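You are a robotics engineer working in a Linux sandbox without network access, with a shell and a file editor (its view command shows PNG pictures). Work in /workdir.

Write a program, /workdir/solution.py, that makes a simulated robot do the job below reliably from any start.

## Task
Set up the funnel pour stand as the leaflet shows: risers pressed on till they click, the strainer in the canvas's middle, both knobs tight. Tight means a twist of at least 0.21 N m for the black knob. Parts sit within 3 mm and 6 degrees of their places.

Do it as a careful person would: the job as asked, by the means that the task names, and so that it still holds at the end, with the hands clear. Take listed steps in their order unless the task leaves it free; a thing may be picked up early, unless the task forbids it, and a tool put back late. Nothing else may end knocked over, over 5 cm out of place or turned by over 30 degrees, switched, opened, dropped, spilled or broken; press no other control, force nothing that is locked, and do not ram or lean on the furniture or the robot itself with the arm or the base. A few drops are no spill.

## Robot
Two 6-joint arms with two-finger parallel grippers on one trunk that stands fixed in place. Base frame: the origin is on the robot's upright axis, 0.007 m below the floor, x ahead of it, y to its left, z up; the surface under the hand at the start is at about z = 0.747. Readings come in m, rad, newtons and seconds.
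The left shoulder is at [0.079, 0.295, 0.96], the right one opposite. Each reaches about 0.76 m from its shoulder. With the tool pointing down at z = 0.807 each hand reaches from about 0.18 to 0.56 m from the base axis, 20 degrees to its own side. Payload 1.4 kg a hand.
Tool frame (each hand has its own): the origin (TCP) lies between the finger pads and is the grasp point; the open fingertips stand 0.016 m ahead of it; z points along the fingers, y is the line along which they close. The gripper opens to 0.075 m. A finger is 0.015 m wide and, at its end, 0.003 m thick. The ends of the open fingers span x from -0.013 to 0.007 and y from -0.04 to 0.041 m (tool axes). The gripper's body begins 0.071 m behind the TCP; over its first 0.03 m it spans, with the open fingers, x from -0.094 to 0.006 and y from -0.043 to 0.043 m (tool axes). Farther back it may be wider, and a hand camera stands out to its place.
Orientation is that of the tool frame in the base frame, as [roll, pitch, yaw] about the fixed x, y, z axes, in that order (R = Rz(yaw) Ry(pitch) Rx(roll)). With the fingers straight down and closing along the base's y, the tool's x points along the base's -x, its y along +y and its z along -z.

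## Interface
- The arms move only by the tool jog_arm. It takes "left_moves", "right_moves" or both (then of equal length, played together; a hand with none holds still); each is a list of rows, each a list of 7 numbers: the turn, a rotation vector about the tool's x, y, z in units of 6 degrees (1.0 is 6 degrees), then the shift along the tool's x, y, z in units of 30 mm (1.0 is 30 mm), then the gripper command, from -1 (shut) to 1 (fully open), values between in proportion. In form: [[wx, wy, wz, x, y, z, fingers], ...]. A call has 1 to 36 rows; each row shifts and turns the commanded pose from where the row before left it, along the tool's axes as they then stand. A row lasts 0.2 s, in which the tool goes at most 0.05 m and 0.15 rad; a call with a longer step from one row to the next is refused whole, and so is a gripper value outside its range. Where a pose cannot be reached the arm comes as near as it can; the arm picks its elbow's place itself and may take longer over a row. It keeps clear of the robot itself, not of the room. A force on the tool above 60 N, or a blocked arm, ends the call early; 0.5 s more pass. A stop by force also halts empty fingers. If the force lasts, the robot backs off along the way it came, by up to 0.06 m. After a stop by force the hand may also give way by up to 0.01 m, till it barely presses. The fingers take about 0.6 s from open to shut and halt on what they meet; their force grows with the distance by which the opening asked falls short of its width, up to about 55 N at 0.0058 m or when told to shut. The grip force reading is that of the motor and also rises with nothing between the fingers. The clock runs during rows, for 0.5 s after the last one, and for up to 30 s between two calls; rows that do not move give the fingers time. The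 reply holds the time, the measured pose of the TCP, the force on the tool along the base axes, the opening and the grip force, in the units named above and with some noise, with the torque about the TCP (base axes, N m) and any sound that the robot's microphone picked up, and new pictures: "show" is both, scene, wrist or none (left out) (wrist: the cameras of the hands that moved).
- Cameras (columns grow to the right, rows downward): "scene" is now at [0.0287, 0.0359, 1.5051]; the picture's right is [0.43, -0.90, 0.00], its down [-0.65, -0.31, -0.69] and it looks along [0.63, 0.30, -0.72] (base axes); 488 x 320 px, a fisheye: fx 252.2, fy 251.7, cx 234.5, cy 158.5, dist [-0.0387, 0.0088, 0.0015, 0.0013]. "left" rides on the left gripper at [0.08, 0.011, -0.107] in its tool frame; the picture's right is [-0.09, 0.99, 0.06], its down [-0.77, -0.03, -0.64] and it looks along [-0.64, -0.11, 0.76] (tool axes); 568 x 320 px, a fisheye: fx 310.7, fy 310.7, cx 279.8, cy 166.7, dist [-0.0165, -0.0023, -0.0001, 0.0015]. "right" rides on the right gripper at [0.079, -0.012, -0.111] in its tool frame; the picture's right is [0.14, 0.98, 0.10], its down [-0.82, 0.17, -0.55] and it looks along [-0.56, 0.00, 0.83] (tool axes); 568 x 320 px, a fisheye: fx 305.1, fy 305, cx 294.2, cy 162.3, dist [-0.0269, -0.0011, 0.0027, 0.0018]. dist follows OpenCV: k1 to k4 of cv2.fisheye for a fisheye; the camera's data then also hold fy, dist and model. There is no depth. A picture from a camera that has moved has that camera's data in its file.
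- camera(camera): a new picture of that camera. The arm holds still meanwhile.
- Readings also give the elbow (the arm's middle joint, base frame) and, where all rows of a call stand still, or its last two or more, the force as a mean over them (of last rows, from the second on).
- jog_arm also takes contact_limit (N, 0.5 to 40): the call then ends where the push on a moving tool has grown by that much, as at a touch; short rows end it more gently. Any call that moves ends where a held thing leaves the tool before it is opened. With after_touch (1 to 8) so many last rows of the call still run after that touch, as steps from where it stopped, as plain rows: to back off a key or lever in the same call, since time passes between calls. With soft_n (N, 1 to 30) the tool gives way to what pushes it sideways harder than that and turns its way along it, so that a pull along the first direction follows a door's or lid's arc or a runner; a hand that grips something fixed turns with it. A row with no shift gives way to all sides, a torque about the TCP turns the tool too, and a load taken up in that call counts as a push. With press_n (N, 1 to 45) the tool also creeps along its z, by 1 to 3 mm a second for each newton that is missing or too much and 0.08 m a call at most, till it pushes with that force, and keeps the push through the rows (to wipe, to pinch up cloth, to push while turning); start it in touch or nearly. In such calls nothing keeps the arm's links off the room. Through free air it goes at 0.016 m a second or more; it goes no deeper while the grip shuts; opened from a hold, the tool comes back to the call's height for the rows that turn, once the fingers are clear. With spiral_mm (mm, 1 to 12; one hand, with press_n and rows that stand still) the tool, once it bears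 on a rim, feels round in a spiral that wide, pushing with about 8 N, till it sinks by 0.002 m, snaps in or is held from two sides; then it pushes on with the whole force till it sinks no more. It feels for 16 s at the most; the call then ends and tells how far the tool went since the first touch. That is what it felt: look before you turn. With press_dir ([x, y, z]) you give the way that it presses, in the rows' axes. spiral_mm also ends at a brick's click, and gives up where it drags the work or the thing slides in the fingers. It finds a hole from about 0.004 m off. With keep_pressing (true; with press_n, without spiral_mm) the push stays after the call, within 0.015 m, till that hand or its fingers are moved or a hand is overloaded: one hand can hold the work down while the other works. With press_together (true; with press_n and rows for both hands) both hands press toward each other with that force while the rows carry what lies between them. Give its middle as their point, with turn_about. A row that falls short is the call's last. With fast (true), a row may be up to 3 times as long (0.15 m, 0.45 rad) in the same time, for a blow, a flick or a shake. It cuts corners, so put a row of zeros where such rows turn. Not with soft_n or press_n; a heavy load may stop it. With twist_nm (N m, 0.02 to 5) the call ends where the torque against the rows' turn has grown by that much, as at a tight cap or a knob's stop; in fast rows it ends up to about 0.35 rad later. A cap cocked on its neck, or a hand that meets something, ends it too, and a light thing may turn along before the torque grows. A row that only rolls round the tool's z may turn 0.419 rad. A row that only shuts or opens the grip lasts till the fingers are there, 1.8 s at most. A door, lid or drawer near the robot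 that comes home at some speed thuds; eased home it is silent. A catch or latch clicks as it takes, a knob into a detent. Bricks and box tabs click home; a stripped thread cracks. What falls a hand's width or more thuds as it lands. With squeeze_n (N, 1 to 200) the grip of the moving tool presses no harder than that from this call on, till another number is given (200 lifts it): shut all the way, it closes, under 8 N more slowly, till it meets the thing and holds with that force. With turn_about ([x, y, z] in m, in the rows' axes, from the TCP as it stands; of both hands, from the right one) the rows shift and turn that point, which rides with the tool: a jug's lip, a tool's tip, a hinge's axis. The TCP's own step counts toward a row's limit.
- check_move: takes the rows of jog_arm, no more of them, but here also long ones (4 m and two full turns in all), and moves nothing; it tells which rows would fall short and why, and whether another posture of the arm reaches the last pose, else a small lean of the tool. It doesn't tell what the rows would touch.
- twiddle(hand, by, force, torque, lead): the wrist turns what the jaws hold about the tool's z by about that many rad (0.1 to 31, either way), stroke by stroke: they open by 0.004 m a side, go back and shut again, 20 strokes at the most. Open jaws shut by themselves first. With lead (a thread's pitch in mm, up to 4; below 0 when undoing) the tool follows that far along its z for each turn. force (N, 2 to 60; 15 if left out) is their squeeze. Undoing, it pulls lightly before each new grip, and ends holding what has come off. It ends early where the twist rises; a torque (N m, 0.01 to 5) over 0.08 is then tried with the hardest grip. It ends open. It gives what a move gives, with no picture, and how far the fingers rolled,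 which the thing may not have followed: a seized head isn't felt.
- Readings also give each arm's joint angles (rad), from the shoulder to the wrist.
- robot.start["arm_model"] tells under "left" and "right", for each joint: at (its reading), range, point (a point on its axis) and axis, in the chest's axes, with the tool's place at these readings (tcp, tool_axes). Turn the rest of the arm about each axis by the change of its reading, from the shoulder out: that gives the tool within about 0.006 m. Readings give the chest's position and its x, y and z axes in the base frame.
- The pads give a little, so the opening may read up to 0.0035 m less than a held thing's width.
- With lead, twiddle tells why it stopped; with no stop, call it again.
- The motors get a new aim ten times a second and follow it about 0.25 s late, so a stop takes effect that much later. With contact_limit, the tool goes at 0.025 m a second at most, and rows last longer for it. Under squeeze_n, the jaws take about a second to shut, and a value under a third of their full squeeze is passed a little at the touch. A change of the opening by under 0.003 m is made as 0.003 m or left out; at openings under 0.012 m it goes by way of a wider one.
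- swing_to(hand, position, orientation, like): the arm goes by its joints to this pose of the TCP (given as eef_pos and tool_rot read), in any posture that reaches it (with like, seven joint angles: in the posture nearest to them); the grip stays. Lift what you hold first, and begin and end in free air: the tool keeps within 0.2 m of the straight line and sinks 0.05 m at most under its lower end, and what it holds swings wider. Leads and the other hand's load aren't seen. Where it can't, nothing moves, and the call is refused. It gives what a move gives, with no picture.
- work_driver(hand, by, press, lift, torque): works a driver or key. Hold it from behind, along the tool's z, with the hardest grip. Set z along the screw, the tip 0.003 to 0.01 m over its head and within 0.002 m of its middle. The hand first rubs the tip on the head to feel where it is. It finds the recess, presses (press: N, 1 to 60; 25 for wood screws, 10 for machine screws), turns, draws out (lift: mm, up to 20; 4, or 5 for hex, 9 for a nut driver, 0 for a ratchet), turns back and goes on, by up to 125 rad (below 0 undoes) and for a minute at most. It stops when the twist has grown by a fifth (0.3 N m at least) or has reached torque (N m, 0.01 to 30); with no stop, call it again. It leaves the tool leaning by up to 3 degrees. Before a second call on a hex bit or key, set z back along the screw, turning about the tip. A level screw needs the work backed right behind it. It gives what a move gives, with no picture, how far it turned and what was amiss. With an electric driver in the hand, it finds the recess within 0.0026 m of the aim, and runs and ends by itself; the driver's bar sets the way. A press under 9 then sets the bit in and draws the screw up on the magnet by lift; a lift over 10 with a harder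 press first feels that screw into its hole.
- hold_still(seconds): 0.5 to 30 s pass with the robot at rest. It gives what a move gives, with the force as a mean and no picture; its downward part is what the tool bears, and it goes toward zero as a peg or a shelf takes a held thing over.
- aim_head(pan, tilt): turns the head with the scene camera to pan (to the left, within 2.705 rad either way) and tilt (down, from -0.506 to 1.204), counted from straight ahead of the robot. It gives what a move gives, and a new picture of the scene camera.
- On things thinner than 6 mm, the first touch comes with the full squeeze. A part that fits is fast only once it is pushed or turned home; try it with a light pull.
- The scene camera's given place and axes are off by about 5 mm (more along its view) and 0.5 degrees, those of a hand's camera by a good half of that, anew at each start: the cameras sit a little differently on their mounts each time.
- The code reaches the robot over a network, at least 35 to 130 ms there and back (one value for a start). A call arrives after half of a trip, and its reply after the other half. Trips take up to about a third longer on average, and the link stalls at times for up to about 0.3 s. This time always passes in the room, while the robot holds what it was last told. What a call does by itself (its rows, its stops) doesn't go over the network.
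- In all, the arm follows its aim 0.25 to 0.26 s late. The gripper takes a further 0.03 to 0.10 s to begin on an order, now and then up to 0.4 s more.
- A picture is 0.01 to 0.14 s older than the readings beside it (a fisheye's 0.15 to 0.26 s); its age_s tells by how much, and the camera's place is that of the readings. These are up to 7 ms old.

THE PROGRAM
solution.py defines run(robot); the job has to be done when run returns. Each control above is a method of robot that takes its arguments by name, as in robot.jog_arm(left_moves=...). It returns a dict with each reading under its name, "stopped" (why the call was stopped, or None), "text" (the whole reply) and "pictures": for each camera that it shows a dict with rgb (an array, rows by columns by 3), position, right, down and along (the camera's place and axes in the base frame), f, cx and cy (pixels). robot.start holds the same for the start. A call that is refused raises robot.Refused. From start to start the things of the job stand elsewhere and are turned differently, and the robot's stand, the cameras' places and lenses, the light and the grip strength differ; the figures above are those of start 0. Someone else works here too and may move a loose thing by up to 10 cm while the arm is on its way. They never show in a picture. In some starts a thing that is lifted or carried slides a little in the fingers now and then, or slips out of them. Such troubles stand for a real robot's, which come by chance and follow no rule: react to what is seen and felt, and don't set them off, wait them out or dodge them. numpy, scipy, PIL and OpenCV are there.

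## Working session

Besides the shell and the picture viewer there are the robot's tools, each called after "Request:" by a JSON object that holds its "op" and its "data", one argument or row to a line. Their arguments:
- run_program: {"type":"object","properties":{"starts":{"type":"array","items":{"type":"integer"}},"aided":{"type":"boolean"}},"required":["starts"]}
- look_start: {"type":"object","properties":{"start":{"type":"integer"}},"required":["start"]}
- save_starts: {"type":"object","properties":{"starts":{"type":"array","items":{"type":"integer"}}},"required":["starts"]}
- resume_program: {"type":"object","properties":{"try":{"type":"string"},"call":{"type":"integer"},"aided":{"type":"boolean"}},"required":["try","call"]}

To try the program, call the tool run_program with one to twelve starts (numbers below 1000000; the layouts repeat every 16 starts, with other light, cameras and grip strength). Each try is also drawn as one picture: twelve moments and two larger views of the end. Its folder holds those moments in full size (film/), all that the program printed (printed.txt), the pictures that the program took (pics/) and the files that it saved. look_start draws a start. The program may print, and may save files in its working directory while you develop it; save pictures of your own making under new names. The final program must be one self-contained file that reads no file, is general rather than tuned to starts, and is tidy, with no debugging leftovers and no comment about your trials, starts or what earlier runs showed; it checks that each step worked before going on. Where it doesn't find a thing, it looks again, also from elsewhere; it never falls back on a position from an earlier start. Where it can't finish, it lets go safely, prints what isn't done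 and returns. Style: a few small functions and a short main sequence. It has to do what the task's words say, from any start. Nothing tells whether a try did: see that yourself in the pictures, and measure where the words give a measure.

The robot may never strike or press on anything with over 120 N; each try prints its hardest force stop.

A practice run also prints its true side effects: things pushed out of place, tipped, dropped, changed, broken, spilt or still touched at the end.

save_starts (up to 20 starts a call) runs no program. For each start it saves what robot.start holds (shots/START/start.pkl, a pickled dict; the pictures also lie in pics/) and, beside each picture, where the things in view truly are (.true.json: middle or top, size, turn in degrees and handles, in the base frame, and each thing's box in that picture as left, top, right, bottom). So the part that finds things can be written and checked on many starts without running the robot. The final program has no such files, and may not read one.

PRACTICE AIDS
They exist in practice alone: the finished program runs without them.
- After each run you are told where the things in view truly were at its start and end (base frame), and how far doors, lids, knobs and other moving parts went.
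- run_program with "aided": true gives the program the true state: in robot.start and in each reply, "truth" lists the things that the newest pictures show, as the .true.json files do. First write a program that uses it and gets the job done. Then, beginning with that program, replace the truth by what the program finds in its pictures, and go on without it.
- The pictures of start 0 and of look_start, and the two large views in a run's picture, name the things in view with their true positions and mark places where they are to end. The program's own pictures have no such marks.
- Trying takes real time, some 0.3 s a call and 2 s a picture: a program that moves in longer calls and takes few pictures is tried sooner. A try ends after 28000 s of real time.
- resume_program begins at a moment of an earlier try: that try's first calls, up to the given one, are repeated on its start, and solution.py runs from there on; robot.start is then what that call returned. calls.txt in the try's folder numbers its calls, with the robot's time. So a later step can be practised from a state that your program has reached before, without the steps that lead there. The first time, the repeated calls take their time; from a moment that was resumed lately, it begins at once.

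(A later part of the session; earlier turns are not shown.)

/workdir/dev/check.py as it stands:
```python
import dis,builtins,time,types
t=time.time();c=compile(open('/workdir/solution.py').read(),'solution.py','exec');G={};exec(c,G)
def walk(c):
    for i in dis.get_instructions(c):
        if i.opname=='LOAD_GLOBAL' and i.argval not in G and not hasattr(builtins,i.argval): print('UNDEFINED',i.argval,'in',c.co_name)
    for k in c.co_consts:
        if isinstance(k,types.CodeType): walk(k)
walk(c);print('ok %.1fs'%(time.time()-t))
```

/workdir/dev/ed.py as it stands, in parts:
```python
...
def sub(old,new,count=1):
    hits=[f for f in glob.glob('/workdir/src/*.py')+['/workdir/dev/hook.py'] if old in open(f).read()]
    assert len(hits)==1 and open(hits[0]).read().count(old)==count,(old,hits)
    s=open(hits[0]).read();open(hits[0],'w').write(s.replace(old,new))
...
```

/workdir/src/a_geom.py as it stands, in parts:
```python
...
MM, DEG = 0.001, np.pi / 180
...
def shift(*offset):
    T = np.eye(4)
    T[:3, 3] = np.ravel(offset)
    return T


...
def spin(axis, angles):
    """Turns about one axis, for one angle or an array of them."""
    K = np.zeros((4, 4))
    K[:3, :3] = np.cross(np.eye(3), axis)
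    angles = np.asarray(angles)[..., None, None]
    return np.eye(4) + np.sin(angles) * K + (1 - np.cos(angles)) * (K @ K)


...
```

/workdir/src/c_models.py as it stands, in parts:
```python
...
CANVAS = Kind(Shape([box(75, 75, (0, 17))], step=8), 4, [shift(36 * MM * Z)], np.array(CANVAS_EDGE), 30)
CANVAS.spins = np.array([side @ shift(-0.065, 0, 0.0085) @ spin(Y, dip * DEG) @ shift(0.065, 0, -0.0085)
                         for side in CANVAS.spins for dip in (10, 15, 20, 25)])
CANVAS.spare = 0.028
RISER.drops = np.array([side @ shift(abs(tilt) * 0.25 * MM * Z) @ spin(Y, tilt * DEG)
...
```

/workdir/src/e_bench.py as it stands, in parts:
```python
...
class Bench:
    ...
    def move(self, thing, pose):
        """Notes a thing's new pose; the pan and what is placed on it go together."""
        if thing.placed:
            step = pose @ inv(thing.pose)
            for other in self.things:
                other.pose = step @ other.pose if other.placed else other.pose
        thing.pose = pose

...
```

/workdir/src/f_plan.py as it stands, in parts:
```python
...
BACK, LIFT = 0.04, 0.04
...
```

```bash
cd /workdir && cat src/e_bench.py src/f_plan.py
```

```text
# ---------------------------------------------------------------- the bench

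FOUND, SURE = 0.32, 0.45  # the lowest scores that count as a sighting, and as a sure one
FLOORS = {PAN: PAN_FLOOR * MM, CANVAS: 17 * MM}


class Thing:
    def __init__(self, name, kind, colour):
        self.name, self.kind, self.colour = name, kind, colour
        self.pose, self.seen, self.placed = None, False, False

    @property
    def centre(self):
        return apply(self.pose, self.kind.shape.centre)


class Bench:
    """The table, what is on it and the two arms that work there."""

    def __init__(self, robot):
        self.robot, self.table, self.top, self.head_error = robot, 0.74, None, np.eye(4)
        self.things = [Thing(*entry) for entry in KIT]
        self.pan, = self.named("drip pan")
        self.arms = [Arm(robot, name, self) for name in ("right", "left")]

    def named(self, name):
        return [thing for thing in self.things if thing.name == name]

    def obstacles(self, *ignored):
        return [(t.kind.body, t.pose) for t in self.things if t not in ignored and t.pose is not None]

    def distance(self, points, reach, ignore=None):
        """How far points lie from the nearest thing, up to reach."""
        room = np.full(points.shape[:-1], reach)
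        x, y, z = np.ascontiguousarray(np.moveaxis(points, -1, 0))
        for shape, pose in [(TRUNK, UPRIGHT), *self.obstacles(ignore)]:
            centre, half = apply(pose, shape.centre), abs(pose[:3, :3]) @ shape.half
            near = (abs(x - centre[0]) - half[0] < room) & (abs(y - centre[1]) - half[1] < room) & (z - centre[2] - half[2] < room)
            room[near] = np.minimum(room[near], shape.distance(apply(inv(pose), points[near])))
        return room

    def move(self, thing, pose):
        """Notes a thing's new pose; the pan and what is placed on it go together."""
        if thing.placed:
            step = pose @ inv(thing.pose)
            for other in self.things:
                other.pose = step @ other.pose if other.placed else other.pose
        thing.pose = pose

    def level(self, point):
        """The height of what lies under a point: the table, the pan's floor or the canvas on its risers."""
        floors = [t.pose[2, 3] + FLOORS[t.kind] for t in self.things if t.placed and t.kind in FLOORS
                  and (abs(apply(inv(t.pose), point)[:2]) < t.kind.shape.half[:2]).all()]
        return max(floors, default=self.table)

    def search(self, view, thing, middle, span):
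        view.others = self.obstacles(thing)
        level = self.table if max(span) > 0.15 else self.level(middle)
        return search(view, thing, np.r_[middle[:2], level], span)

    def use(self, arm):
        """Gets every other arm out of the way."""
        for other in self.arms:
            if other is not arm and abs(other.q - other.parked).max() > 0.2:
                other.travel(other.parked)
        return arm

    def look_at(self, point, distance, choice=0):
        """A hand's picture of a point; each choice looks from another side."""
        options = [(cost + 2 * (abs(arm.q - arm.parked).max() < 0.2), arm, q)
                   for arm in self.arms for q, cost in zip(*arm.outlooks(point, distance))]
        if not options:
            raise Trouble("no hand can look there")
        for _ in range(choice + 1):
            _, arm, q = min(options, key=lambda option: option[0])
            options = [option for option in options if option[1] is not arm or norm(option[2] - q) > 1.0] or options
        arm.opening = OPEN
        self.use(arm).travel(q)
        return arm.look()


def survey(bench, things):
    """Finds things with the head's camera."""
    bench.use(None)
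    views = {y: View(bench.robot.aim_head(pan=1.8 * y, tilt=1.0)["pictures"]["scene"]) for y in (0.25, -0.25)}
    for view in views.values():
        view.pose, view.blockers = bench.head_error @ view.pose, [(TRUNK, shift(-0.012 * X))]
    for thing in things:
        x, depth = (0.78, 0.15) if thing.kind is LEAFLET else (0.49, 0.32)
        found = [(*bench.search(view, thing, (x, y), (depth, 0.32)), view) for y, view in views.items()]
        score, pose, view = max(found, key=lambda entry: entry[0])
        if thing is bench.pan:
            stripe = np.linspace((-0.05, -0.093, 0.018), (0.05, -0.093, 0.018), 9)
            pose = max(pose, pose @ spin(Z, np.pi), key=lambda p: tint(view.sample(view.rgb, view.project(apply(p, stripe))))[:, 0].mean())
        bench.move(thing, pose)
        log("survey", thing.name, score, thing.centre, thing.pose[:3, 2])
    return views


def review(bench, view, thing):
    """Brings the poses of a thing's loose neighbours up to date."""
    for other in bench.things:
        if other.colour and other.pose is not None and not other.placed and other is not thing:
            if other.kind.body.distance(apply(inv(other.pose), thing.centre[None]))[0] < 0.1 + thing.kind.shape.radius / 2:
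                if other.kind is LEAFLET:
                    view.others = bench.obstacles(other)
                    pose, score = track(view, LEAFLET.shape, other.pose, RESTING[:5] + [0.02], 20, (0.015, 0.015, 0, 0, 0, 0))
                elif view.shows(other.centre[None]).all():
                    score, pose = bench.search(view, other, other.centre, [0.06 if other.kind is FUNNEL else 0.025] * 2)
                else:
                    continue
                log("  review", other.name, score, pose is not None and (apply(pose, other.kind.shape.centre) - other.centre) * 1000)
                if score > FOUND + 0.05:
                    other.pose, other.seen = pose, True


def hunt(bench, thing):
    """Looks the table over with the hands' cameras, and takes what is most like the thing."""
    last = bench.pan.centre if thing.pose is None else thing.centre
    spots = [bench.pan.centre + (x, y, 0) for x in (-0.17, 0.07) for y in (-0.42, -0.22, 0, 0.28)]
    best = 0.0
    for spot in sorted(spots, key=lambda spot: norm(spot - last)):
        score, pose = bench.search(bench.look_at(spot, 0.32), thing, spot, (0.17, 0.17))
        log("hunt", thing.name, spot, score, pose is not None and pose[:3, 3])
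        if score > best:
            best, thing.pose = score, pose
        if best > SURE:
            break


def locate(bench, thing, rounds=3):
    """Finds a loose thing from close by; where it is gone, looks for it all over. Tells whether it is found."""
    for attempt in range(rounds):
        if attempt or thing.pose is None:
            hunt(bench, thing)
        for choice in range(3):
            before = thing.centre
            view = bench.look_at(before, 0.2 + 0.6 * thing.kind.shape.radius, choice)
            review(bench, view, thing)
            score, pose = bench.search(view, thing, before, (0.025, 0.025))
            if score < SURE:
                score, pose = max((score, pose), bench.search(view, thing, before, (0.12, 0.12)), key=lambda found: found[0])
            log("locate", thing.name, score, pose is not None and ((apply(pose, thing.kind.shape.centre) - before) * 1000, pose[:3, 2]))
            if score > FOUND:
                thing.pose = pose
                if norm(thing.centre - before) < 0.035 and (score > SURE - 0.03 * choice or attempt):
                    return True
            elif choice:
                break
    thing.pose = None
    return False


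def sight_pan(bench, view):
    guess, slack = bench.pan.pose, [0.02] * 3 + [0.1] * 3
    rough = max((fit([view], PAN.shape, move @ guess, slack, widths=(8, 5, 2.5, 1.3))
                 for move in slide(view, PAN.shape, guess, 44, 3)), key=lambda found: found[1])
    return fit([view], PAN_DETAIL, rough[0], slack, widths=(3, 2, 1.3))


def calibrate(bench):
    """Finds each arm's joint errors, its camera's seat and the pan's pose from pictures of the pan."""
    first, sightings = bench.pan.pose, []
    spread = np.r_[0.008, 0.008, 0.008, 0.01, np.tile([0.015, 0.015, 0.012, 0.05, 0.03, 0.06, 0.007, 0.007, 0.007], 2)]

    def misfit(x):
        values = x * spread
        bench.pan.pose = nudged(first, np.r_[values[:3], 0, 0, values[3]])
        bench.arms[0].error, bench.arms[1].error = values[4:13], values[13:]
        return np.concatenate([x] + [weight @ gap(arm.frames(q)[2] @ arm.mount @ seen, bench.pan.pose) for arm, q, seen, weight in sightings])

    x = np.zeros(len(spread))
    for arm in bench.arms:
        choices, cost = bench.use(arm).outlooks(bench.pan.centre, 0.29)
        apart, views = np.full(len(choices), 2.0), []
        while len(views) < 8 and sum(s[0] is arm for s in sightings) < 5:
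            goal = choices[np.argmax(apart - 0.3 * cost)]
            apart = np.minimum(apart, norm(choices - goal, axis=1))
            arm.travel(goal)
            view = arm.look()
            pose, score, info = sight_pan(bench, view)
            if score > 0.45:
                noise = 4 * inv(info + np.eye(6)) + np.diag([0.8 * MM] * 3 + [0.3 * DEG] * 3) ** 2
                sightings.append((arm, arm.q, inv(view.pose) @ pose, np.linalg.cholesky(inv(noise)).T))
            log("sight", arm.name, score, gap(pose, bench.pan.pose) * 1000)
            view.pose, view.blockers = arm.given_mount, []
            views.append(view)
            seat = fit(views, finger_outline(OPEN), np.eye(4), [0.003] * 3 + [0.004] * 3, widths=(12, 8, 5, 2.5, 1.3))[0]
            arm.mount = inv(seat) @ arm.given_mount
            x = least_squares(misfit, x).x
            misfit(x)
            bench.table = bench.pan.pose[2, 3]
        if sum(s[0] is arm for s in sightings) < 3:
            return False
    log("calibrated", x, misfit(x)[len(x):].std(), bench.pan.pose[:3, 3])
    return True


def take_stock(bench):
    """Finds everything, and ties arms and cameras to the pan, which has to lie still meanwhile."""
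    for _ in range(4):
        for thing in bench.things:
            thing.pose = None
        survey(bench, bench.things)
        seen = bench.pan.pose
        if calibrate(bench):
            known = bench.pan.pose
            survey(bench, [bench.pan])
            if norm(gap(seen, bench.pan.pose)[:2]) < 0.012:
                break
    else:
        raise Trouble("the hands' cameras don't find the drip pan")
    bench.head_error = shift(gap(seen, known)[:3])
    for thing in bench.things:
        thing.pose = bench.head_error @ thing.pose
        thing.pose[2, 3] = bench.table + min(thing.kind.rests, key=lambda rest: abs(rest[2, 2] - thing.pose[2, 2]))[2, 3]
    bench.pan.pose, bench.pan.seen, bench.pan.placed = known, True, True
    for thing in bench.things:
        if not thing.seen and thing.kind.grips is not None:
            locate(bench, thing, 2)
    for name, kind in ("canvas", REST), ("bridge", TRESTLE):
        part, = bench.named(name)
        bench.things.append(Thing("support", kind, None))
        bench.things[-1].pose = part.pose @ inv(part.kind.rests[0])
    sides = ConvexHull([t.centre[:2] for t in bench.things]).equations
    spots = np.mgrid[0.2:0.7:0.02, -0.6:0.6:0.02, 1:2].reshape(3, -1).T
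    spots = spots[(spots @ sides.T).max(axis=1) < 0] * [1, 1, bench.table]
    bench.top = spots[BRIDGE.shape.distance(apply(inv(part.pose), spots)) > 0.045, :2]


# ---------------------------------------------------------------- choosing how to hold and pass a part

BACK, LIFT = 0.04, 0.04
PASS_COST = 6.0


def handholds(arm, thing, poses, turns, upright=2.0):
    """For each pose and each of the thing's grips: the lowest cost over its turns, and that tool pose."""
    kind = thing.kind
    tools = poses[:, None, None] @ turns[:, None] @ kind.grips
    cost = upright * (1 + tools[..., 2, 2]) + 8 * tools[..., 2, 1] ** 2 + 40 * (1 - turns[:, None, 2, 2])
    cost[(tools[..., 2, 2] > 0.01) | (tools[..., 2, :] @ [-0.04, 0, -0.08, 1] < arm.bench.table + 0.03)] = np.inf
    opening = np.broadcast_to(np.minimum(kind.width(kind.grips) + kind.spare, OPEN), cost.shape)
    for moved in tools, tools @ shift(-BACK * Z), shift(LIFT * Z) @ tools:
        fine = np.isfinite(cost)
        cost[fine] += arm.effort(moved[fine], opening[fine], thing) * (1 if moved is tools else 0.4)
    best = cost.argmin(axis=1)
    return cost.min(axis=1), np.take_along_axis(tools, best[:, None, :, None, None], axis=1)[:, 0]


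def free_spots(bench, thing):
    """Resting poses for a thing on clear parts of the table, well apart."""
    spots = np.insert(bench.top, 2, bench.table + 0.01, axis=1)
    room = bench.distance(spots, thing.kind.shape.radius + 0.05, thing) - thing.kind.shape.radius
    worth = np.where(room > 0.012, room - 0.1 * abs(spots[:, 0] - 0.4) - 0.03 * abs(spots[:, 1]), -np.inf)
    chosen = []
    while len(chosen) < 12 and np.isfinite(worth.max()):
        chosen.append(spots[worth.argmax()] - 0.01 * Z)
        worth[norm(spots - chosen[-1], axis=1) < 0.07] = -np.inf
    ways = [spin(Z, yaw * DEG) @ rest for rest in thing.kind.steady for yaw in range(0, 30 if rest is UPRIGHT else 360, 30)]
    return np.array([shift(spot) @ way for spot in chosen for way in ways])


def plan(bench, thing, goal):
    """The first leg of the easiest way to the goal: arm, grip, the tool's pose for it, the thing's next pose and whether that is the goal."""
    def both(poses, turns, **options):
        return [np.stack(x, axis=1) for x in zip(*(handholds(arm, thing, poses, turns, **options) for arm in bench.arms))]

    kind = thing.kind
    (take,), (grasps,) = both(thing.pose[None], kind.spins)
    put, tools = both(goal[None], kind.spins, upright=60.0 if kind is RISER else 2.0)
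    if (take + put).min() > take.min() + put.min() + PASS_COST and kind.steady:
        spots = free_spots(bench, thing)
        retake, (drop, drop_tools) = both(spots, kind.spins)[0], both(spots, kind.drops)
        tools = np.concatenate([tools, drop_tools])
        for _ in range(3):
            onward = (retake + put.min(axis=0)).min(axis=(1, 2), keepdims=True)
            put = np.concatenate([put[:1], drop + onward + PASS_COST])
    spot, arm, grip = np.unravel_index((take + put).argmin(), put.shape)
    log("plan", thing.name, "take", take.min(axis=1), "put", put[0].min(axis=1), "total", (take + put).min(), "spot", spot, "arm", arm, "grip", grip,
        take[arm, grip], grasps[arm, grip][:3, 2], tools[spot, arm, grip][:3, 2], tools[spot, arm, grip][:3, 3])
    if not np.isfinite((take + put).min()):
        raise Trouble("no hand can bring the %s to its place" % thing.name)
    return bench.arms[arm], kind.grips[grip], grasps[arm, grip], tools[spot, arm, grip] @ inv(kind.grips[grip]), spot == 0
```

```bash
cd /workdir && cat src/g_hands.py src/h_steps.py; cat dev/e15.py dev/hook.py dev/build.sh
```

```text
# ---------------------------------------------------------------- taking, carrying and letting go

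STANDING = [0.01, 0.01, 0.01, 0.015, 0.015, 0.03]  # how far the stand may differ from where it was last seen


def pick(arm, thing, grip, grasp):
    kind = thing.kind
    thing.pose = nearest(thing.pose @ kind.turns, grasp @ inv(grip))
    approach = inv(thing.pose) @ grasp
    arm.opening = min(kind.width(grip) + kind.spare, OPEN)
    arm.bench.use(arm).travel(arm.joints(grasp @ shift(-BACK * Z)))
    for reach, steps in (40, (0.034, 0.028)), (12, (0.014, 0.004, 0)):
        view = arm.look()
        view.others = arm.bench.obstacles(thing)
        pose, score = track(view, kind.shape, thing.pose, RESTING, reach)
        log("refit", thing.name, score, gap(thing.pose, pose) * 1000)
        if score < FOUND:
            raise Trouble("the %s isn't where it was seen" % thing.name)
        thing.pose = pose
        for back in steps:
            arm.move(thing.pose @ approach @ shift(-back * Z))
    log("at grasp", gap(thing.pose @ approach, arm.tool) * 1000)
    arm.grip(0, kind.squeeze)
    arm.held, arm.hold = thing, inv(grip)
    arm.move(shift(LIFT * Z) @ thing.pose @ grip)
    log("gripped", kind.width(grip), arm.width)
    if abs(arm.width - kind.width(grip)) > 0.007:
        raise Trouble("the fingers missed the %s" % thing.name)


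def let_go(arm, tool=None):
    """Takes the load off the arm, opens a little and draws back, by way of a tool pose if one is given."""
    arm.push(arm.q, [0 * Z], arm.tool[:3, 3])
    thing, arm.held = arm.held, None
    thing.pose = arm.tool @ arm.hold
    arm.grip(arm.width + thing.kind.spare)
    if tool is not None:
        arm.move(tool, 0.006)
    arm.move(arm.tool @ shift(-BACK * Z))


def set_down(arm, pose):
    arm.travel(arm.joints(shift(LIFT * Z) @ pose @ inv(arm.hold)))
    arm.look()
    arm.move(shift(0.012 * Z) @ pose @ inv(arm.hold))
    arm.touch(pose @ inv(arm.hold), 0.02)
    let_go(arm)


def sight_stand(arm, wide=False):
    """Looks, and finds the pan with all that is placed on it anew."""
    bench, view = arm.bench, arm.look()
    parts = [t for t in bench.things if t.placed]
    view.others = bench.obstacles(*parts)
    shape = joined([(t.kind.detail, inv(bench.pan.pose) @ t.pose) for t in parts])
    pose, score = track(view, shape, bench.pan.pose, STANDING, 10, (0.014 * wide, 0.014 * wide, 0, 0, 0, 0))
    log("anchor", score, gap(bench.pan.pose, pose) * 1000)
    if score < FOUND + 0.05:
        raise Trouble("the stand isn't where it was seen")
    bench.move(bench.pan, pose)
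    return view


def line_up(arm, seat, height, within):
    """Brings the held part to a height over its seat on the stand, steering by sight till it is within so much of it."""
    pan = arm.bench.pan
    arm.travel(arm.joints(shift((height + 0.025) * Z) @ pan.pose @ seat @ inv(arm.hold)))
    for attempt in range(7):
        sight_stand(arm, attempt == 0)
        miss = gap(pan.pose @ seat, arm.held.pose)
        log("line", miss * 1000, rel(arm.held))
        if norm(miss[:2]) < within and miss[2] < height + 0.005:
            return
        above = height + min(norm(miss[:2]), 0.02) * (norm(miss[:2]) > 0.004)
        for extra in (3 * MM, 0):
            arm.move(shift((above + extra) * Z) @ pan.pose @ seat @ inv(arm.hold))
    if norm(miss[:2]) > 0.004 or miss[2] > height + 0.008:
        raise Trouble("the %s doesn't get over its place" % arm.held.name)


# ---------------------------------------------------------------- the leaflet's steps

def bring(bench, thing, seat):
    """Gets a thing into a hand that can take it to its seat. Returns that arm and the seat, turned to suit it."""
    for _ in range(6):
        if not locate(bench, thing):
            raise Trouble("the %s isn't to be found" % thing.name)
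        arm, grip, grasp, pose, last = plan(bench, thing, bench.pan.pose @ seat)
        pick(arm, thing, grip, grasp)
        if last:
            return arm, inv(bench.pan.pose) @ pose
        set_down(arm, pose)
    raise Trouble("no good hold on the %s" % thing.name)


TAPS = MM * np.vstack([np.zeros((3, 3)), ring(1.2, 0, sides=5), ring(2.2, 0, sides=7)])


def feel_in(arm, seat, depth):
    """Lowers the held part onto its seat; as long as it stays up on a rim, lifts it and tries again close by."""
    pose, bias = arm.bench.pan.pose @ seat, np.zeros(3)
    for offset in TAPS:
        height = arm.touch(shift(offset - bias) @ pose @ inv(arm.hold), 2 * MM)
        miss = gap(pose, arm.tool @ arm.hold)[:3] - offset
        log("felt", gap(pose, arm.tool @ arm.hold) * 1000, rel(arm.held))
        if height < depth:
            return
        bias += 0.5 * miss * [1, 1, 0]
        for above in (6 * MM, 3 * MM):
            arm.move(shift(offset - bias + (height + above) * Z) @ pose @ inv(arm.hold))
    raise Trouble("the %s doesn't go in" % arm.held.name)


def press_riser(arm, seat):
    line_up(arm, seat, 0.013, 1.5 * MM)
    feel_in(arm, seat, 0.007)
    tool, foot = arm.tool, (arm.tool @ arm.hold)[:3, 3]
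    for force in (6, 12, 20, 28, 36, 44):
        reply = arm.push(arm.joints(tool), [-force * Z] * 2, foot)
        log("push", force, gap(tool, arm.tool) * 1000)
        if "snap" in reply["text"]:
            break
    arm.push(arm.joints(tool), [0 * Z], foot)
    let_go(arm)


def lay_canvas(arm, seat):
    """The hand can't lie flat so low, so the far side goes on first and the opening fingers let the near side down."""
    canvas, pan = arm.held, arm.bench.pan
    flat = nearest(shift(CANVAS_SEAT * Z) @ CANVAS.turns, seat)
    tilted = flat @ shift(0.057 * X) @ spin(Y, 11 * DEG) @ shift(-0.057 * X)
    line_up(arm, tilted, 0.014, 1.5 * MM)
    arm.touch(pan.pose @ tilted @ inv(arm.hold), 2 * MM)
    log("down", rel(canvas))
    let_go(arm, pan.pose @ seat @ inv(arm.hold))


def stand_strainer(arm, seat):
    line_up(arm, seat, 0.004, 1.2 * MM)
    arm.touch(arm.bench.pan.pose @ seat @ inv(arm.hold), 0)
    let_go(arm)


def stand_post(arm, seat):
    line_up(arm, seat, 0.029, 1.0 * MM)
    feel_in(arm, seat, 0.02)
    let_go(arm)


CANVAS_SEAT = 38.5 * MM
def main(robot):
    if SNAP: bench = unsnap(robot)
    else: bench = Bench(robot); take_stock(bench); snap(bench, 'calibrated')
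    log('stock', [(t.name[:4], round(norm(apply(truly(t), t.kind.shape.centre) - t.centre) * 1000)) for t in bench.things if truly(t) is not None])
    far = lambda seats: sorted(seats, key=lambda s: -(bench.pan.pose @ s)[0, 3])
    steps = [('riser', s, press_riser) for s in far([shift(x * .042, y * .042, .0085) for x in (1, -1) for y in (1, -1)])]
    steps += [('canvas', shift(0, 0, .0385), lay_canvas), ('strainer', shift(0, 0, .0555), stand_strainer)]
    steps += [('post', shift(x, 0, .0085), stand_post) for x in (.125, -.125)]
    for name, seat, fasten in steps[sum(t.placed for t in bench.things) - 1:]:
        loose = [t for t in bench.named(name) if not t.placed]
        th = min(loose, key=lambda t: min(handholds(a, t, t.pose[None], t.kind.spins)[0].min() for a in bench.arms))
        arm, s = bring(bench, th, seat); snap(bench, 'holding ' + name)
        fasten(arm, s); th.placed = True; th.pose = bench.pan.pose @ seat
        arm.look(); log('END', name, rel(th)); snap(bench, name)
run = wrap(main)

# ---- development hooks
import pickle, time, traceback
np.set_printoptions(precision=2, suppress=True, linewidth=220)
LOG, LINES, STATE, ROOM = [], [], {}, {}
def log(*a):
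    LINES.append("%6.1f #%d " % (STATE.get('clock', 0), STATE.get('calls', 0)) + " ".join("%.3f" % x if isinstance(x, float) else str(x) for x in a))
class Spy:
    def __init__(s, robot): s.r = robot; s.start = robot.start; s.Refused = robot.Refused; s.see(robot.start)
    def see(s, r):
        STATE['clock'] = r.get('clock', STATE.get('clock', 0))
        if r.get('truth'):
            STATE['truth'] = r['truth']
            for t in r['truth']:
                if t['name'] == 'drip pan': STATE['P'] = true_pose(t, PAN)
    def __getattr__(s, n):
        def call(**k):
            STATE['calls'] = STATE.get('calls', 0) + 1
            if LOG and 'things' in LOG[-1]: LOG[-1]['after'] = [(t.name, t.pose) for t in STATE['bench'].things]
            r = getattr(s.r, n)(**k); s.see(r)
            LOG.append(dict(n=n, k=k, r=r, i=STATE['calls']))
            if 'clock' in r:
                extra = [l for l in r['text'].split('\n') if not l.startswith(('clock', 'left_', 'right_', 'chest', 'head', 'left joints', 'right joints'))]
                if extra: log('   >', n, ' | '.join(extra))
            return r
        return call
_look = Arm.look
def look(self):
    v = _look(self); b = STATE['bench'] = self.bench
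    LOG[-1].update(pose=v.pose, tool=self.tool, width=self.width, q=self.q, aim=self.aim, mount=self.mount, table=b.table, things=[(t.name, t.pose) for t in b.things], tag=STATE.get('tag'), held=self.held and self.held.name, hold=self.hold)
    return v
Arm.look = look
def true_pose(t, kind):
    return shift(t['centre']) @ spin(Z, (t['yaw'] + (180 if kind is POST else 0)) * DEG) @ spin(Y, t['tilt'] * DEG) @ shift(-kind.shape.centre[2] * Z)
KINDS = {'drip pan': PAN, 'primed canvas': CANVAS, 'pink strainer': STRAINER, 'square post': POST, 'oak bridge': BRIDGE, 'purple funnel': FUNNEL, 'white funnel': FUNNEL, 'teal funnel': FUNNEL, 'yellow riser': RISER, 'black knob': KNOB, 'funnel stand': STAND}
def wrap(main):
    def run(robot):
        try: main(Spy(robot))
        except Exception: print(traceback.format_exc()[-200:]); log(' / '.join(l.strip()[20:] for l in traceback.format_exc().split('\n') if 'File' in l), traceback.format_exc().split('\n')[-2])
        finally:
            log('cpu', time.process_time())
            open('log.txt', 'w').write("\n".join(LINES) + "\n"); pickle.dump(LOG, open('log.pkl', 'wb'))
    return run
def truly(thing):
    c = [true_pose(t, thing.kind) for t in STATE.get('truth', []) if thing.name in t['name']]
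    return min(c, key=lambda T: norm(T[:3, 3] - thing.pose[:3, 3])) if c else None
def rel(thing):
    T = truly(thing)
    if T is None or 'P' not in STATE: return ''
    T = inv(STATE['P']) @ T
    return 'TRUE %s tilt %.0f yaw %.0f' % ((apply(T, thing.kind.shape.centre) - thing.kind.shape.centre).round(4) * 1000, angle(T[:3, 2], Z) / DEG, np.arctan2(T[1, 0], T[0, 0]) / DEG)
def snap(bench, tag):
    S = dict(things=[(t.name, t.pose, t.placed) for t in bench.things], table=bench.table, top=bench.top, P=STATE.get('P'), off=bench.head_error,
             arms=[dict({k: getattr(a, k) for k in ('error', 'aim', 'opening', 'hold', 'mount')}, held=a.held and bench.things.index(a.held)) for a in bench.arms])
    pickle.dump(S, open('snap%d.pkl' % (STATE['calls']), 'wb')); log('SNAP', tag)
def unsnap(robot):
    S = pickle.loads(SNAP); STATE['calls'] = SNAP_CALL
    robot.start['pictures'] = {h: robot.camera(camera=h)['pictures'][h] for h in ('left', 'right')}
    bench = Bench(robot); bench.things += [Thing('support', k, None) for k in (REST, TRESTLE)]
    for t, x in zip(bench.things, S['things']): t.pose, t.placed = x[1:]
    bench.table, bench.top, STATE['P'], bench.head_error = S['table'], S['top'], S['P'], S['off']
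    for a, d in zip(bench.arms, S['arms']):
        a.__dict__.update(d); a.held = a.held and bench.things[a.held]; a.note(robot.start)
    return bench
#!/bin/bash
cd /workdir; cat src/[a-y]_*.py dev/hook.py dev/$1.py > solution.py
if [ -n "$2" ]; then python3 -c "print('SNAP =',repr(open('runs/$2/snap$3.pkl','rb').read()));print('SNAP_CALL = $3')" >> solution.py; else echo "SNAP = SNAP_CALL = None" >> solution.py; fi
python3 dev/check.py
```

```bash
cd /workdir && cat dev/simbase.py dev/sim.py dev/why.py dev/par.sh dev/ed.py dev/L.sh dev/show.py dev/moved.py; ls runs | tail -12; ls
```

```text
exec(open('/workdir/dev/data.py').read())
class Fake:
    def __init__(s,k): s.start=pickle.load(open(f'/workdir/shots/{k}/start.pkl','rb'))
SC=scenes()
def mkbench(s):
    b=Bench(Fake(s));T={(t['name'],tuple(t['centre'])):t for p,tt in SC[s] for t in tt}
    for t in T.values():
        c=[th for th in b.things if th.name in t['name'] and th.pose is None]
        if c:c[0].pose=true_pose(t,c[0].kind)
    b.table=b.pan.pose[2,3];b.pan.placed=True;D=dict(pickle.load(open(f'/workdir/dev/det{s}.pkl','rb')))
    for th in b.things:
        if th.pose is None: th.pose=shift(gap(D['drip pan'],b.pan.pose)[:3])@D[th.name];th.pose[2,3]=b.table
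    for name, kind in ("canvas", REST), ("bridge", TRESTLE):
        part, = b.named(name);b.things.append(Thing("support", kind, None));b.things[-1].pose = part.pose @ inv(part.kind.rests[0])
    H=ConvexHull([t.centre[:2] for t in b.things]).equations;g=np.mgrid[.2:.7:.02,-.6:.6:.02,1:2].reshape(3,-1).T
    g=g[(g@H.T).max(1)<0]*[1,1,b.table];b.top=g[BRIDGE.shape.distance(apply(inv(part.pose),g))>.045,:2]
    return b
def seats(b):
    far = lambda seats: sorted(seats, key=lambda s: -(b.pan.pose @ s)[0, 3])
    return [('riser', s) for s in far([shift(x * .042, y * .042, .0085) for x in (1, -1) for y in (1, -1)])]+[(n,shift(x*MM,0,z*MM)) for n,x,z in [('canvas',0,38.5),('strainer',0,55.5),('post',125,8.5),('post',-125,8.5),('bridge',0,134.5),('knob',125,144.5),('knob',-125,144.5),('purple funnel',-56,119),('white funnel',0,119),('teal funnel',56,119)]]
def log(*a):
    global LAST;LAST=a
exec(open('/workdir/dev/simbase.py').read())
for s in map(int,sys.argv[1:]):
    b=mkbench(s);o=f'{s}:';t0=time.time()
    for name,seat in seats(b):
        c=[t for t in b.named(name) if not t.placed]
        th=min(c, key=lambda t: min(handholds(a, t, t.pose[None], t.kind.spins)[0].min() for a in b.arms));kind=th.kind
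        goal=b.pan.pose@seat;o+=' '+name[:2]+':'
        for k in range(6):
            try: arm,grip,grasp,nxt,last=plan(b,th,goal)
            except Trouble:
                if 'plan_shove' in globals() and not np.isfinite(LAST[3]).any():
                    try: r=plan_shove(b,th);th.pose=shift(r[-1])@th.pose;o+='S%.0f'%LAST[1];continue
                    except Trouble: pass
                o+=f'FAIL{th.centre[:2]}';break
            o+=arm.name[0].upper()+('%.0f'%LAST[7]);th.pose=nxt
            if not last and kind is RISER and nxt[2,2]>.8: th.pose=shift(*nxt[:2,3],b.table)
            if last:o+='/%d'%(np.arccos(-LAST[16][2])/DEG+.5);break
        th.pose=goal;th.placed=True
    print(o,'%.0fs'%(time.time()-t0),flush=True)
exec(open('/workdir/dev/simbase.py').read())
def why(b,th,pose):
    K=th.kind;o=[]
    for arm in b.arms:
        T=(pose@K.spins[:,None]@K.grips);op=np.broadcast_to(np.minimum(K.width(K.grips)+K.spare,OPEN),T.shape[:2]).ravel();T=T.reshape(-1,4,4)
        ok=np.isfinite(strain(arm.joints(T)))&(T[:,2,2]<.01);ok2=ok&np.isfinite(strain(arm.joints(T@shift(-BACK*Z))))&np.isfinite(strain(arm.joints(shift(LIFT*Z)@T)))
        if not ok.any(): continue
        r,rad=arm.room(arm.joints(T[ok]),op[ok],.03,th);k=(r/np.minimum(.002+1.2*rad,.02)).min(1).argmax();j=(r[k]/np.minimum(.002+1.2*rad,.02)).argmin();who='table/trunk'
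        for t in b.things:
            if t is th: continue
            p,t.pose=t.pose,None
            if arm.room(arm.joints(T[ok][k:k+1]),op[ok][k:k+1],.03,th)[0][0,j]>r[k,j]+1e-6: who=t.name
            t.pose=p
        o.append(f'{arm.name[0]} n={ok.sum()}/{ok2.sum()} cost {handholds(arm,th,pose[None],K.spins)[0].min():.0f} room {r[k,j]*1e3:.0f} ball {j} {who} z{T[ok][k][:3,2]}')
    return o
if len(sys.argv)>2:
  for s in map(int,sys.argv[2:]):
    b=mkbench(s)
    for name,seat in seats(b):
        th=[t for t in b.named(name) if not t.placed][0]
        if name==sys.argv[1]: print(s,'take',why(b,th,th.pose),'put',why(b,th,b.pan.pose@seat))
        th.pose=b.pan.pose@seat;th.placed=True
#!/bin/bash
cd /workdir; export OMP_NUM_THREADS=1; f=$1; shift; echo $@ | xargs -n $(( ($# + 1) / 2 )) -P 2 python3 dev/$f.py 2>&1
import glob
def sub(old,new,count=1):
    hits=[f for f in glob.glob('/workdir/src/*.py')+['/workdir/dev/hook.py'] if old in open(f).read()]
    assert len(hits)==1 and open(hits[0]).read().count(old)==count,(old,hits)
    s=open(hits[0]).read();open(hits[0],'w').write(s.replace(old,new))
def redef(head,new):
    """replaces the def/class starting with `head`"""
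    hits=[f for f in glob.glob('/workdir/src/*.py')+['/workdir/dev/hook.py'] if '\n'+head in open(f).read()];assert len(hits)==1,(head,hits)
    L=open(hits[0]).read().split('\n');i=[k for k,l in enumerate(L) if l.startswith(head)];assert len(i)==1,(head,i);i=i[0]
    ind=len(head)-len(head.lstrip());j=i+1
    while j<len(L) and (not L[j].strip() or len(L[j])-len(L[j].lstrip())>ind): j+=1
    while not L[j-1].strip(): j-=1
    L[i:j]=new.strip('\n').split('\n') if new else [];open(hits[0],'w').write('\n'.join(L))
#!/bin/bash
# L.sh run/start pattern [tail]
grep -E "$2" /workdir/runs/${1/\//_start}/log.txt | cut -c8- | tr -s ' ' | sed 's/array//g; s/\[ /[/g' | cut -c1-${4:-190} | tail -${3:-40}
"""show.py cols scale crop run:call[,call] ...   (draws the things as believed at the next look if '+' follows)"""
exec(open('/workdir/dev/vz.py').read())
import sys
KINDS = dict([k[:2] for k in KIT],rest=REST)
ims=[];sc=float(sys.argv[2]);crop=int(sys.argv[3])
for a in sys.argv[4:]:
    run,calls=a.split(':');run=run.replace('/','_start');V={v.i:v for v in looks(run)}
    for c in calls.split(','):
        v=V[int(c.rstrip('-'))];items=[] if c[-1]=='-' else [(PAN_DETAIL if n=='drip pan' else KINDS[n].shape,p) for n,p in v.e.get('after',v.e['things']) if p is not None and n in KINDS]
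        ims.append(lab(draw(v,items,sc,(apply(v.e['tool'],.025*Z),crop) if crop else None),f'{run} #{c}'))
grid(ims,int(sys.argv[1]))
import pickle,sys,numpy as np
np.set_printoptions(precision=3,suppress=True)
L=pickle.load(open('/workdir/runs/%s/log.pkl'%sys.argv[1].replace('/','_start'),'rb'));last={}
for e in L:
    if not e['r'].get('pictures'): continue
    for t in e['r'].get('truth') or []:
        k=t.get('id',t['name']);c=np.array(t['centre'])
        if k in last and (np.linalg.norm(c-last[k][0])>.003) and len(sys.argv)>2 and any(a in t['name'] for a in sys.argv[2:]): print(last[k][2],'->',e['i'],k,last[k][0],c,last[k][1],t.get('yaw'))
        last[k]=(c,t.get('yaw'),e['i'])
if len(sys.argv)==2: print(L[3]['r']['truth'][:3]); print([ (e['i'],len(e['r'].get('truth') or [])) for e in L[:30]])
020_start2
020_start3
020_start7
021_start0
021_start13
021_start5
021_start9
022_start10
022_start12
022_start14
022_start15
022_start8
dev
pics
runs
shots
solution.py
src
start0
```

View /workdir/start0/pics/000_scene.png

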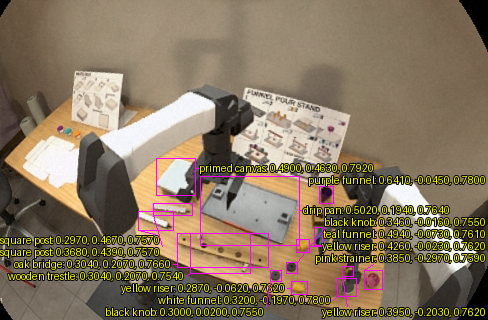

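```bash
cd /workdir && cat > /tmp/e.py <<'EOF'
exec(open('/workdir/dev/ed.py').read())
sub('''CANVAS.spins = np.array([side @ shift(-0.065, 0, 0.0085) @ spin(Y, dip * DEG) @ shift(0.065, 0, -0.0085)
                         for side in CANVAS.spins for dip in (10, 15, 20, 25)])
CANVAS.spare = 0.028''','''CANVAS.spins = np.array([side @ shift(-0.075, 0, -0.005) @ spin(Y, dip * DEG) @ shift(0.075, 0, 0.029)
                         for side in CANVAS.spins for dip in (15, 20, 25, 30)])
CANVAS.spare = 0.06''')
sub("arm.move(shift(LIFT * Z) @ thing.pose @ grip)","arm.move(shift(LIFT * Z) @ thing.pose @ approach)")
sub("tilted = flat @ shift(0.057 * X) @ spin(Y, 11 * DEG) @ shift(-0.057 * X)","tilted = flat @ shift(0.059 * X) @ spin(Y, 15 * DEG) @ shift(-0.057 * X)")
EOF
python3 /tmp/e.py; dev/par.sh sim $(seq 0 15); grep -H SNAP runs/021*/log.txt | cut -c6-
```

```text
0: ri:R9L0/0 ri:R13L0/0 ri:R10L0/0 ri:R8L0/0 ca:L24/65 st:R1/45 po:L2/75 po:L2/75 br:L0/15 kn:L1/23 kn:L1/8 pu:L2/53 wh:L0/23 te:L1/37 22s
8: ri:R11R2/15 ri:R17R5/23 ri:R14R8R0/0 ri:R14R8R0/0 ca:R24/65 st:R0/8 po:R4/45 po:L2/75 br:R1/45 kn:R1/15 kn:R4/38 pu:R1/30 wh:R1/30 te:R0/23 30s
9: ri:R25R13/38 ri:R22R16L8/30 ri:R16R10R2/15 ri:R23R12R5/23 ca:L24/65 st:R1/30 po:L2/75 po:L2/75 br:L1/30 kn:R3/30 kn:R5/53 pu:R1/45 wh:R1/45 te:R1/45 30s
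1: ri:R14R0/0 ri:R14L8L0/0 ri:R10R0/0 ri:R21L8L0/0 ca:L24/60 st:R0/0 po:L2/75 po:L10/68 br:L0/15 kn:R0/8 kn:R2/38 pu:R0/23 wh:R0/23 te:R0/15 40s
2: ri:R23L13/38 ri:R21R13/38 ri:R9L1/8 ri:FAIL[ 0.7  -0.21] ca:L25/60 st:R1/38 po:L2/75 po:FAIL[0.54 0.31] br:L2/21 kn:L3/30 kn:R3/38 pu:R1/45 wh:R5/53 te:L1/45 14s
10: ri:R24R13/38 ri:R15L5/23 ri:R11R2/8 ri:R16R8L0/0 ca:R23/65 st:R1/38 po:L2/75 po:L2/75 br:L1/45 kn:R10R3/38 kn:FAIL[ 0.78 -0.25] pu:R1/45 wh:R1/45 te:R1/45 29s
3: ri:R8L0/0 ri:R9R0/0 ri:R14R8R0/0 ri:R16R8R0/0 ca:R24/61 st:R0/8 po:L2/75 po:L2/68 br:L0/15 kn:R0/8 kn:R2/45 pu:R1/30 wh:L4/45 te:R0/15 37s
11: ri:R14R8R0/0 ri:R8L0/0 ri:R9R0/0 ri:R14R8L0/0 ca:L27/64 st:R1/30 po:L2/75 po:L3/60 br:L0/0 kn:R0/8 kn:L0/8 pu:R1/38 wh:R1/30 te:R0/23 33s
4: ri:R17L8/30 ri:R12R3/15 ri:R8L0/0 ri:R14R8R0/0 ca:L22/65 st:R0/23 po:L2/75 po:L2/75 br:R1/21 kn:R4/45 kn:R2/15 pu:R0/23 wh:R1/38 te:R3/45 24s
12: ri:R13R5/23 ri:R20R8/30 ri:R8R0/0 ri:R15R8R0/0 ca:R23/66 st:FAIL[ 0.72 -0.34] po:L2/83 po:L4/75 br:R1/21 kn:R2/23 kn:R5/45 pu:R1/38 wh:R1/30 te:R1/30 16s
13: ri:R8L0/0 ri:R9R0/0 ri:R8R0/0 ri:R12R0/0 ca:R24/65 st:R0/8 po:L4/60 po:R6/60 br:L0/15 kn:L1/15 kn:R0/8 pu:R0/15 wh:R0/23 te:R1/30 19s
5: ri:R9L0/0 ri:R10L0/0 ri:R15R8R0/0 ri:R19R8R0/0 ca:L22/65 st:R0/8 po:L4/68 po:L12L2/75 br:L0/15 kn:R0/8 kn:L1/30 pu:R1/30 wh:L1/38 te:R0/23 35s
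14: ri:R13L0/0 ri:R8R0/0 ri:R14R8R0/0 ri:R15R8R0/0 ca:R24/65 st:R0/8 po:L2/68 po:L2/75 br:L0/15 kn:R8L1/15 kn:R1/8 pu:R1/30 wh:R0/23 te:L1/30 33s
6: ri:R14R8L0/0 ri:L12L0/0 ri:R8L0/0 ri:R14L8L0/0 ca:L26/65 st:L0/0 po:L2/83 po:L2/68 br:L0/0 kn:L2/30 kn:R8L0/8 pu:L0/23 wh:L0/15 te:L0/15 43s
15: ri:R8L0/0 ri:R9L0/0 ri:R8L0/0 ri:R14R8R0/0 ca:L24/61 st:R1/38 po:L2/75 po:L2/75 br:L0/15 kn:R1/15 kn:R5/53 pu:R1/45 wh:R1/30 te:R0/23 28s
7: ri:R18R8/30 ri:R17R8/30 ri:R8R0/0 ri:FAIL[ 0.69 -0.26] ca:L24/65 st:R0/23 po:R13R2/75 po:L2/75 br:L1/45 kn:R2/23 kn:FAIL[ 0.76 -0.43] pu:R1/38 wh:R2/60 te:R1/30 11s
021_start13/log.txt: 193.7 #67 SNAP calibrated
021_start5/log.txt: 183.7 #63 SNAP calibrated
021_start5/log.txt: 244.8 #97 SNAP holding riser
021_start5/log.txt: 280.7 #122 SNAP riser
021_start5/log.txt: 346.1 #156 SNAP holding riser
021_start5/log.txt: 409.5 #206 SNAP riser
021_start5/log.txt: 519.8 #264 SNAP holding riser
021_start5/log.txt: 553.8 #292 SNAP riser
021_start9/log.txt: 182.2 #64 SNAP calibrated
021_start9/log.txt: 289.4 #121 SNAP holding riser
021_start9/log.txt: 319.1 #142 SNAP riser
021_start9/log.txt: 435.2 #201 SNAP holding riser
021_start9/log.txt: 461.0 #222 SNAP riser
021_start9/log.txt: 576.6 #280 SNAP holding riser
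021_start9/log.txt: 611.9 #304 SNAP riser
```

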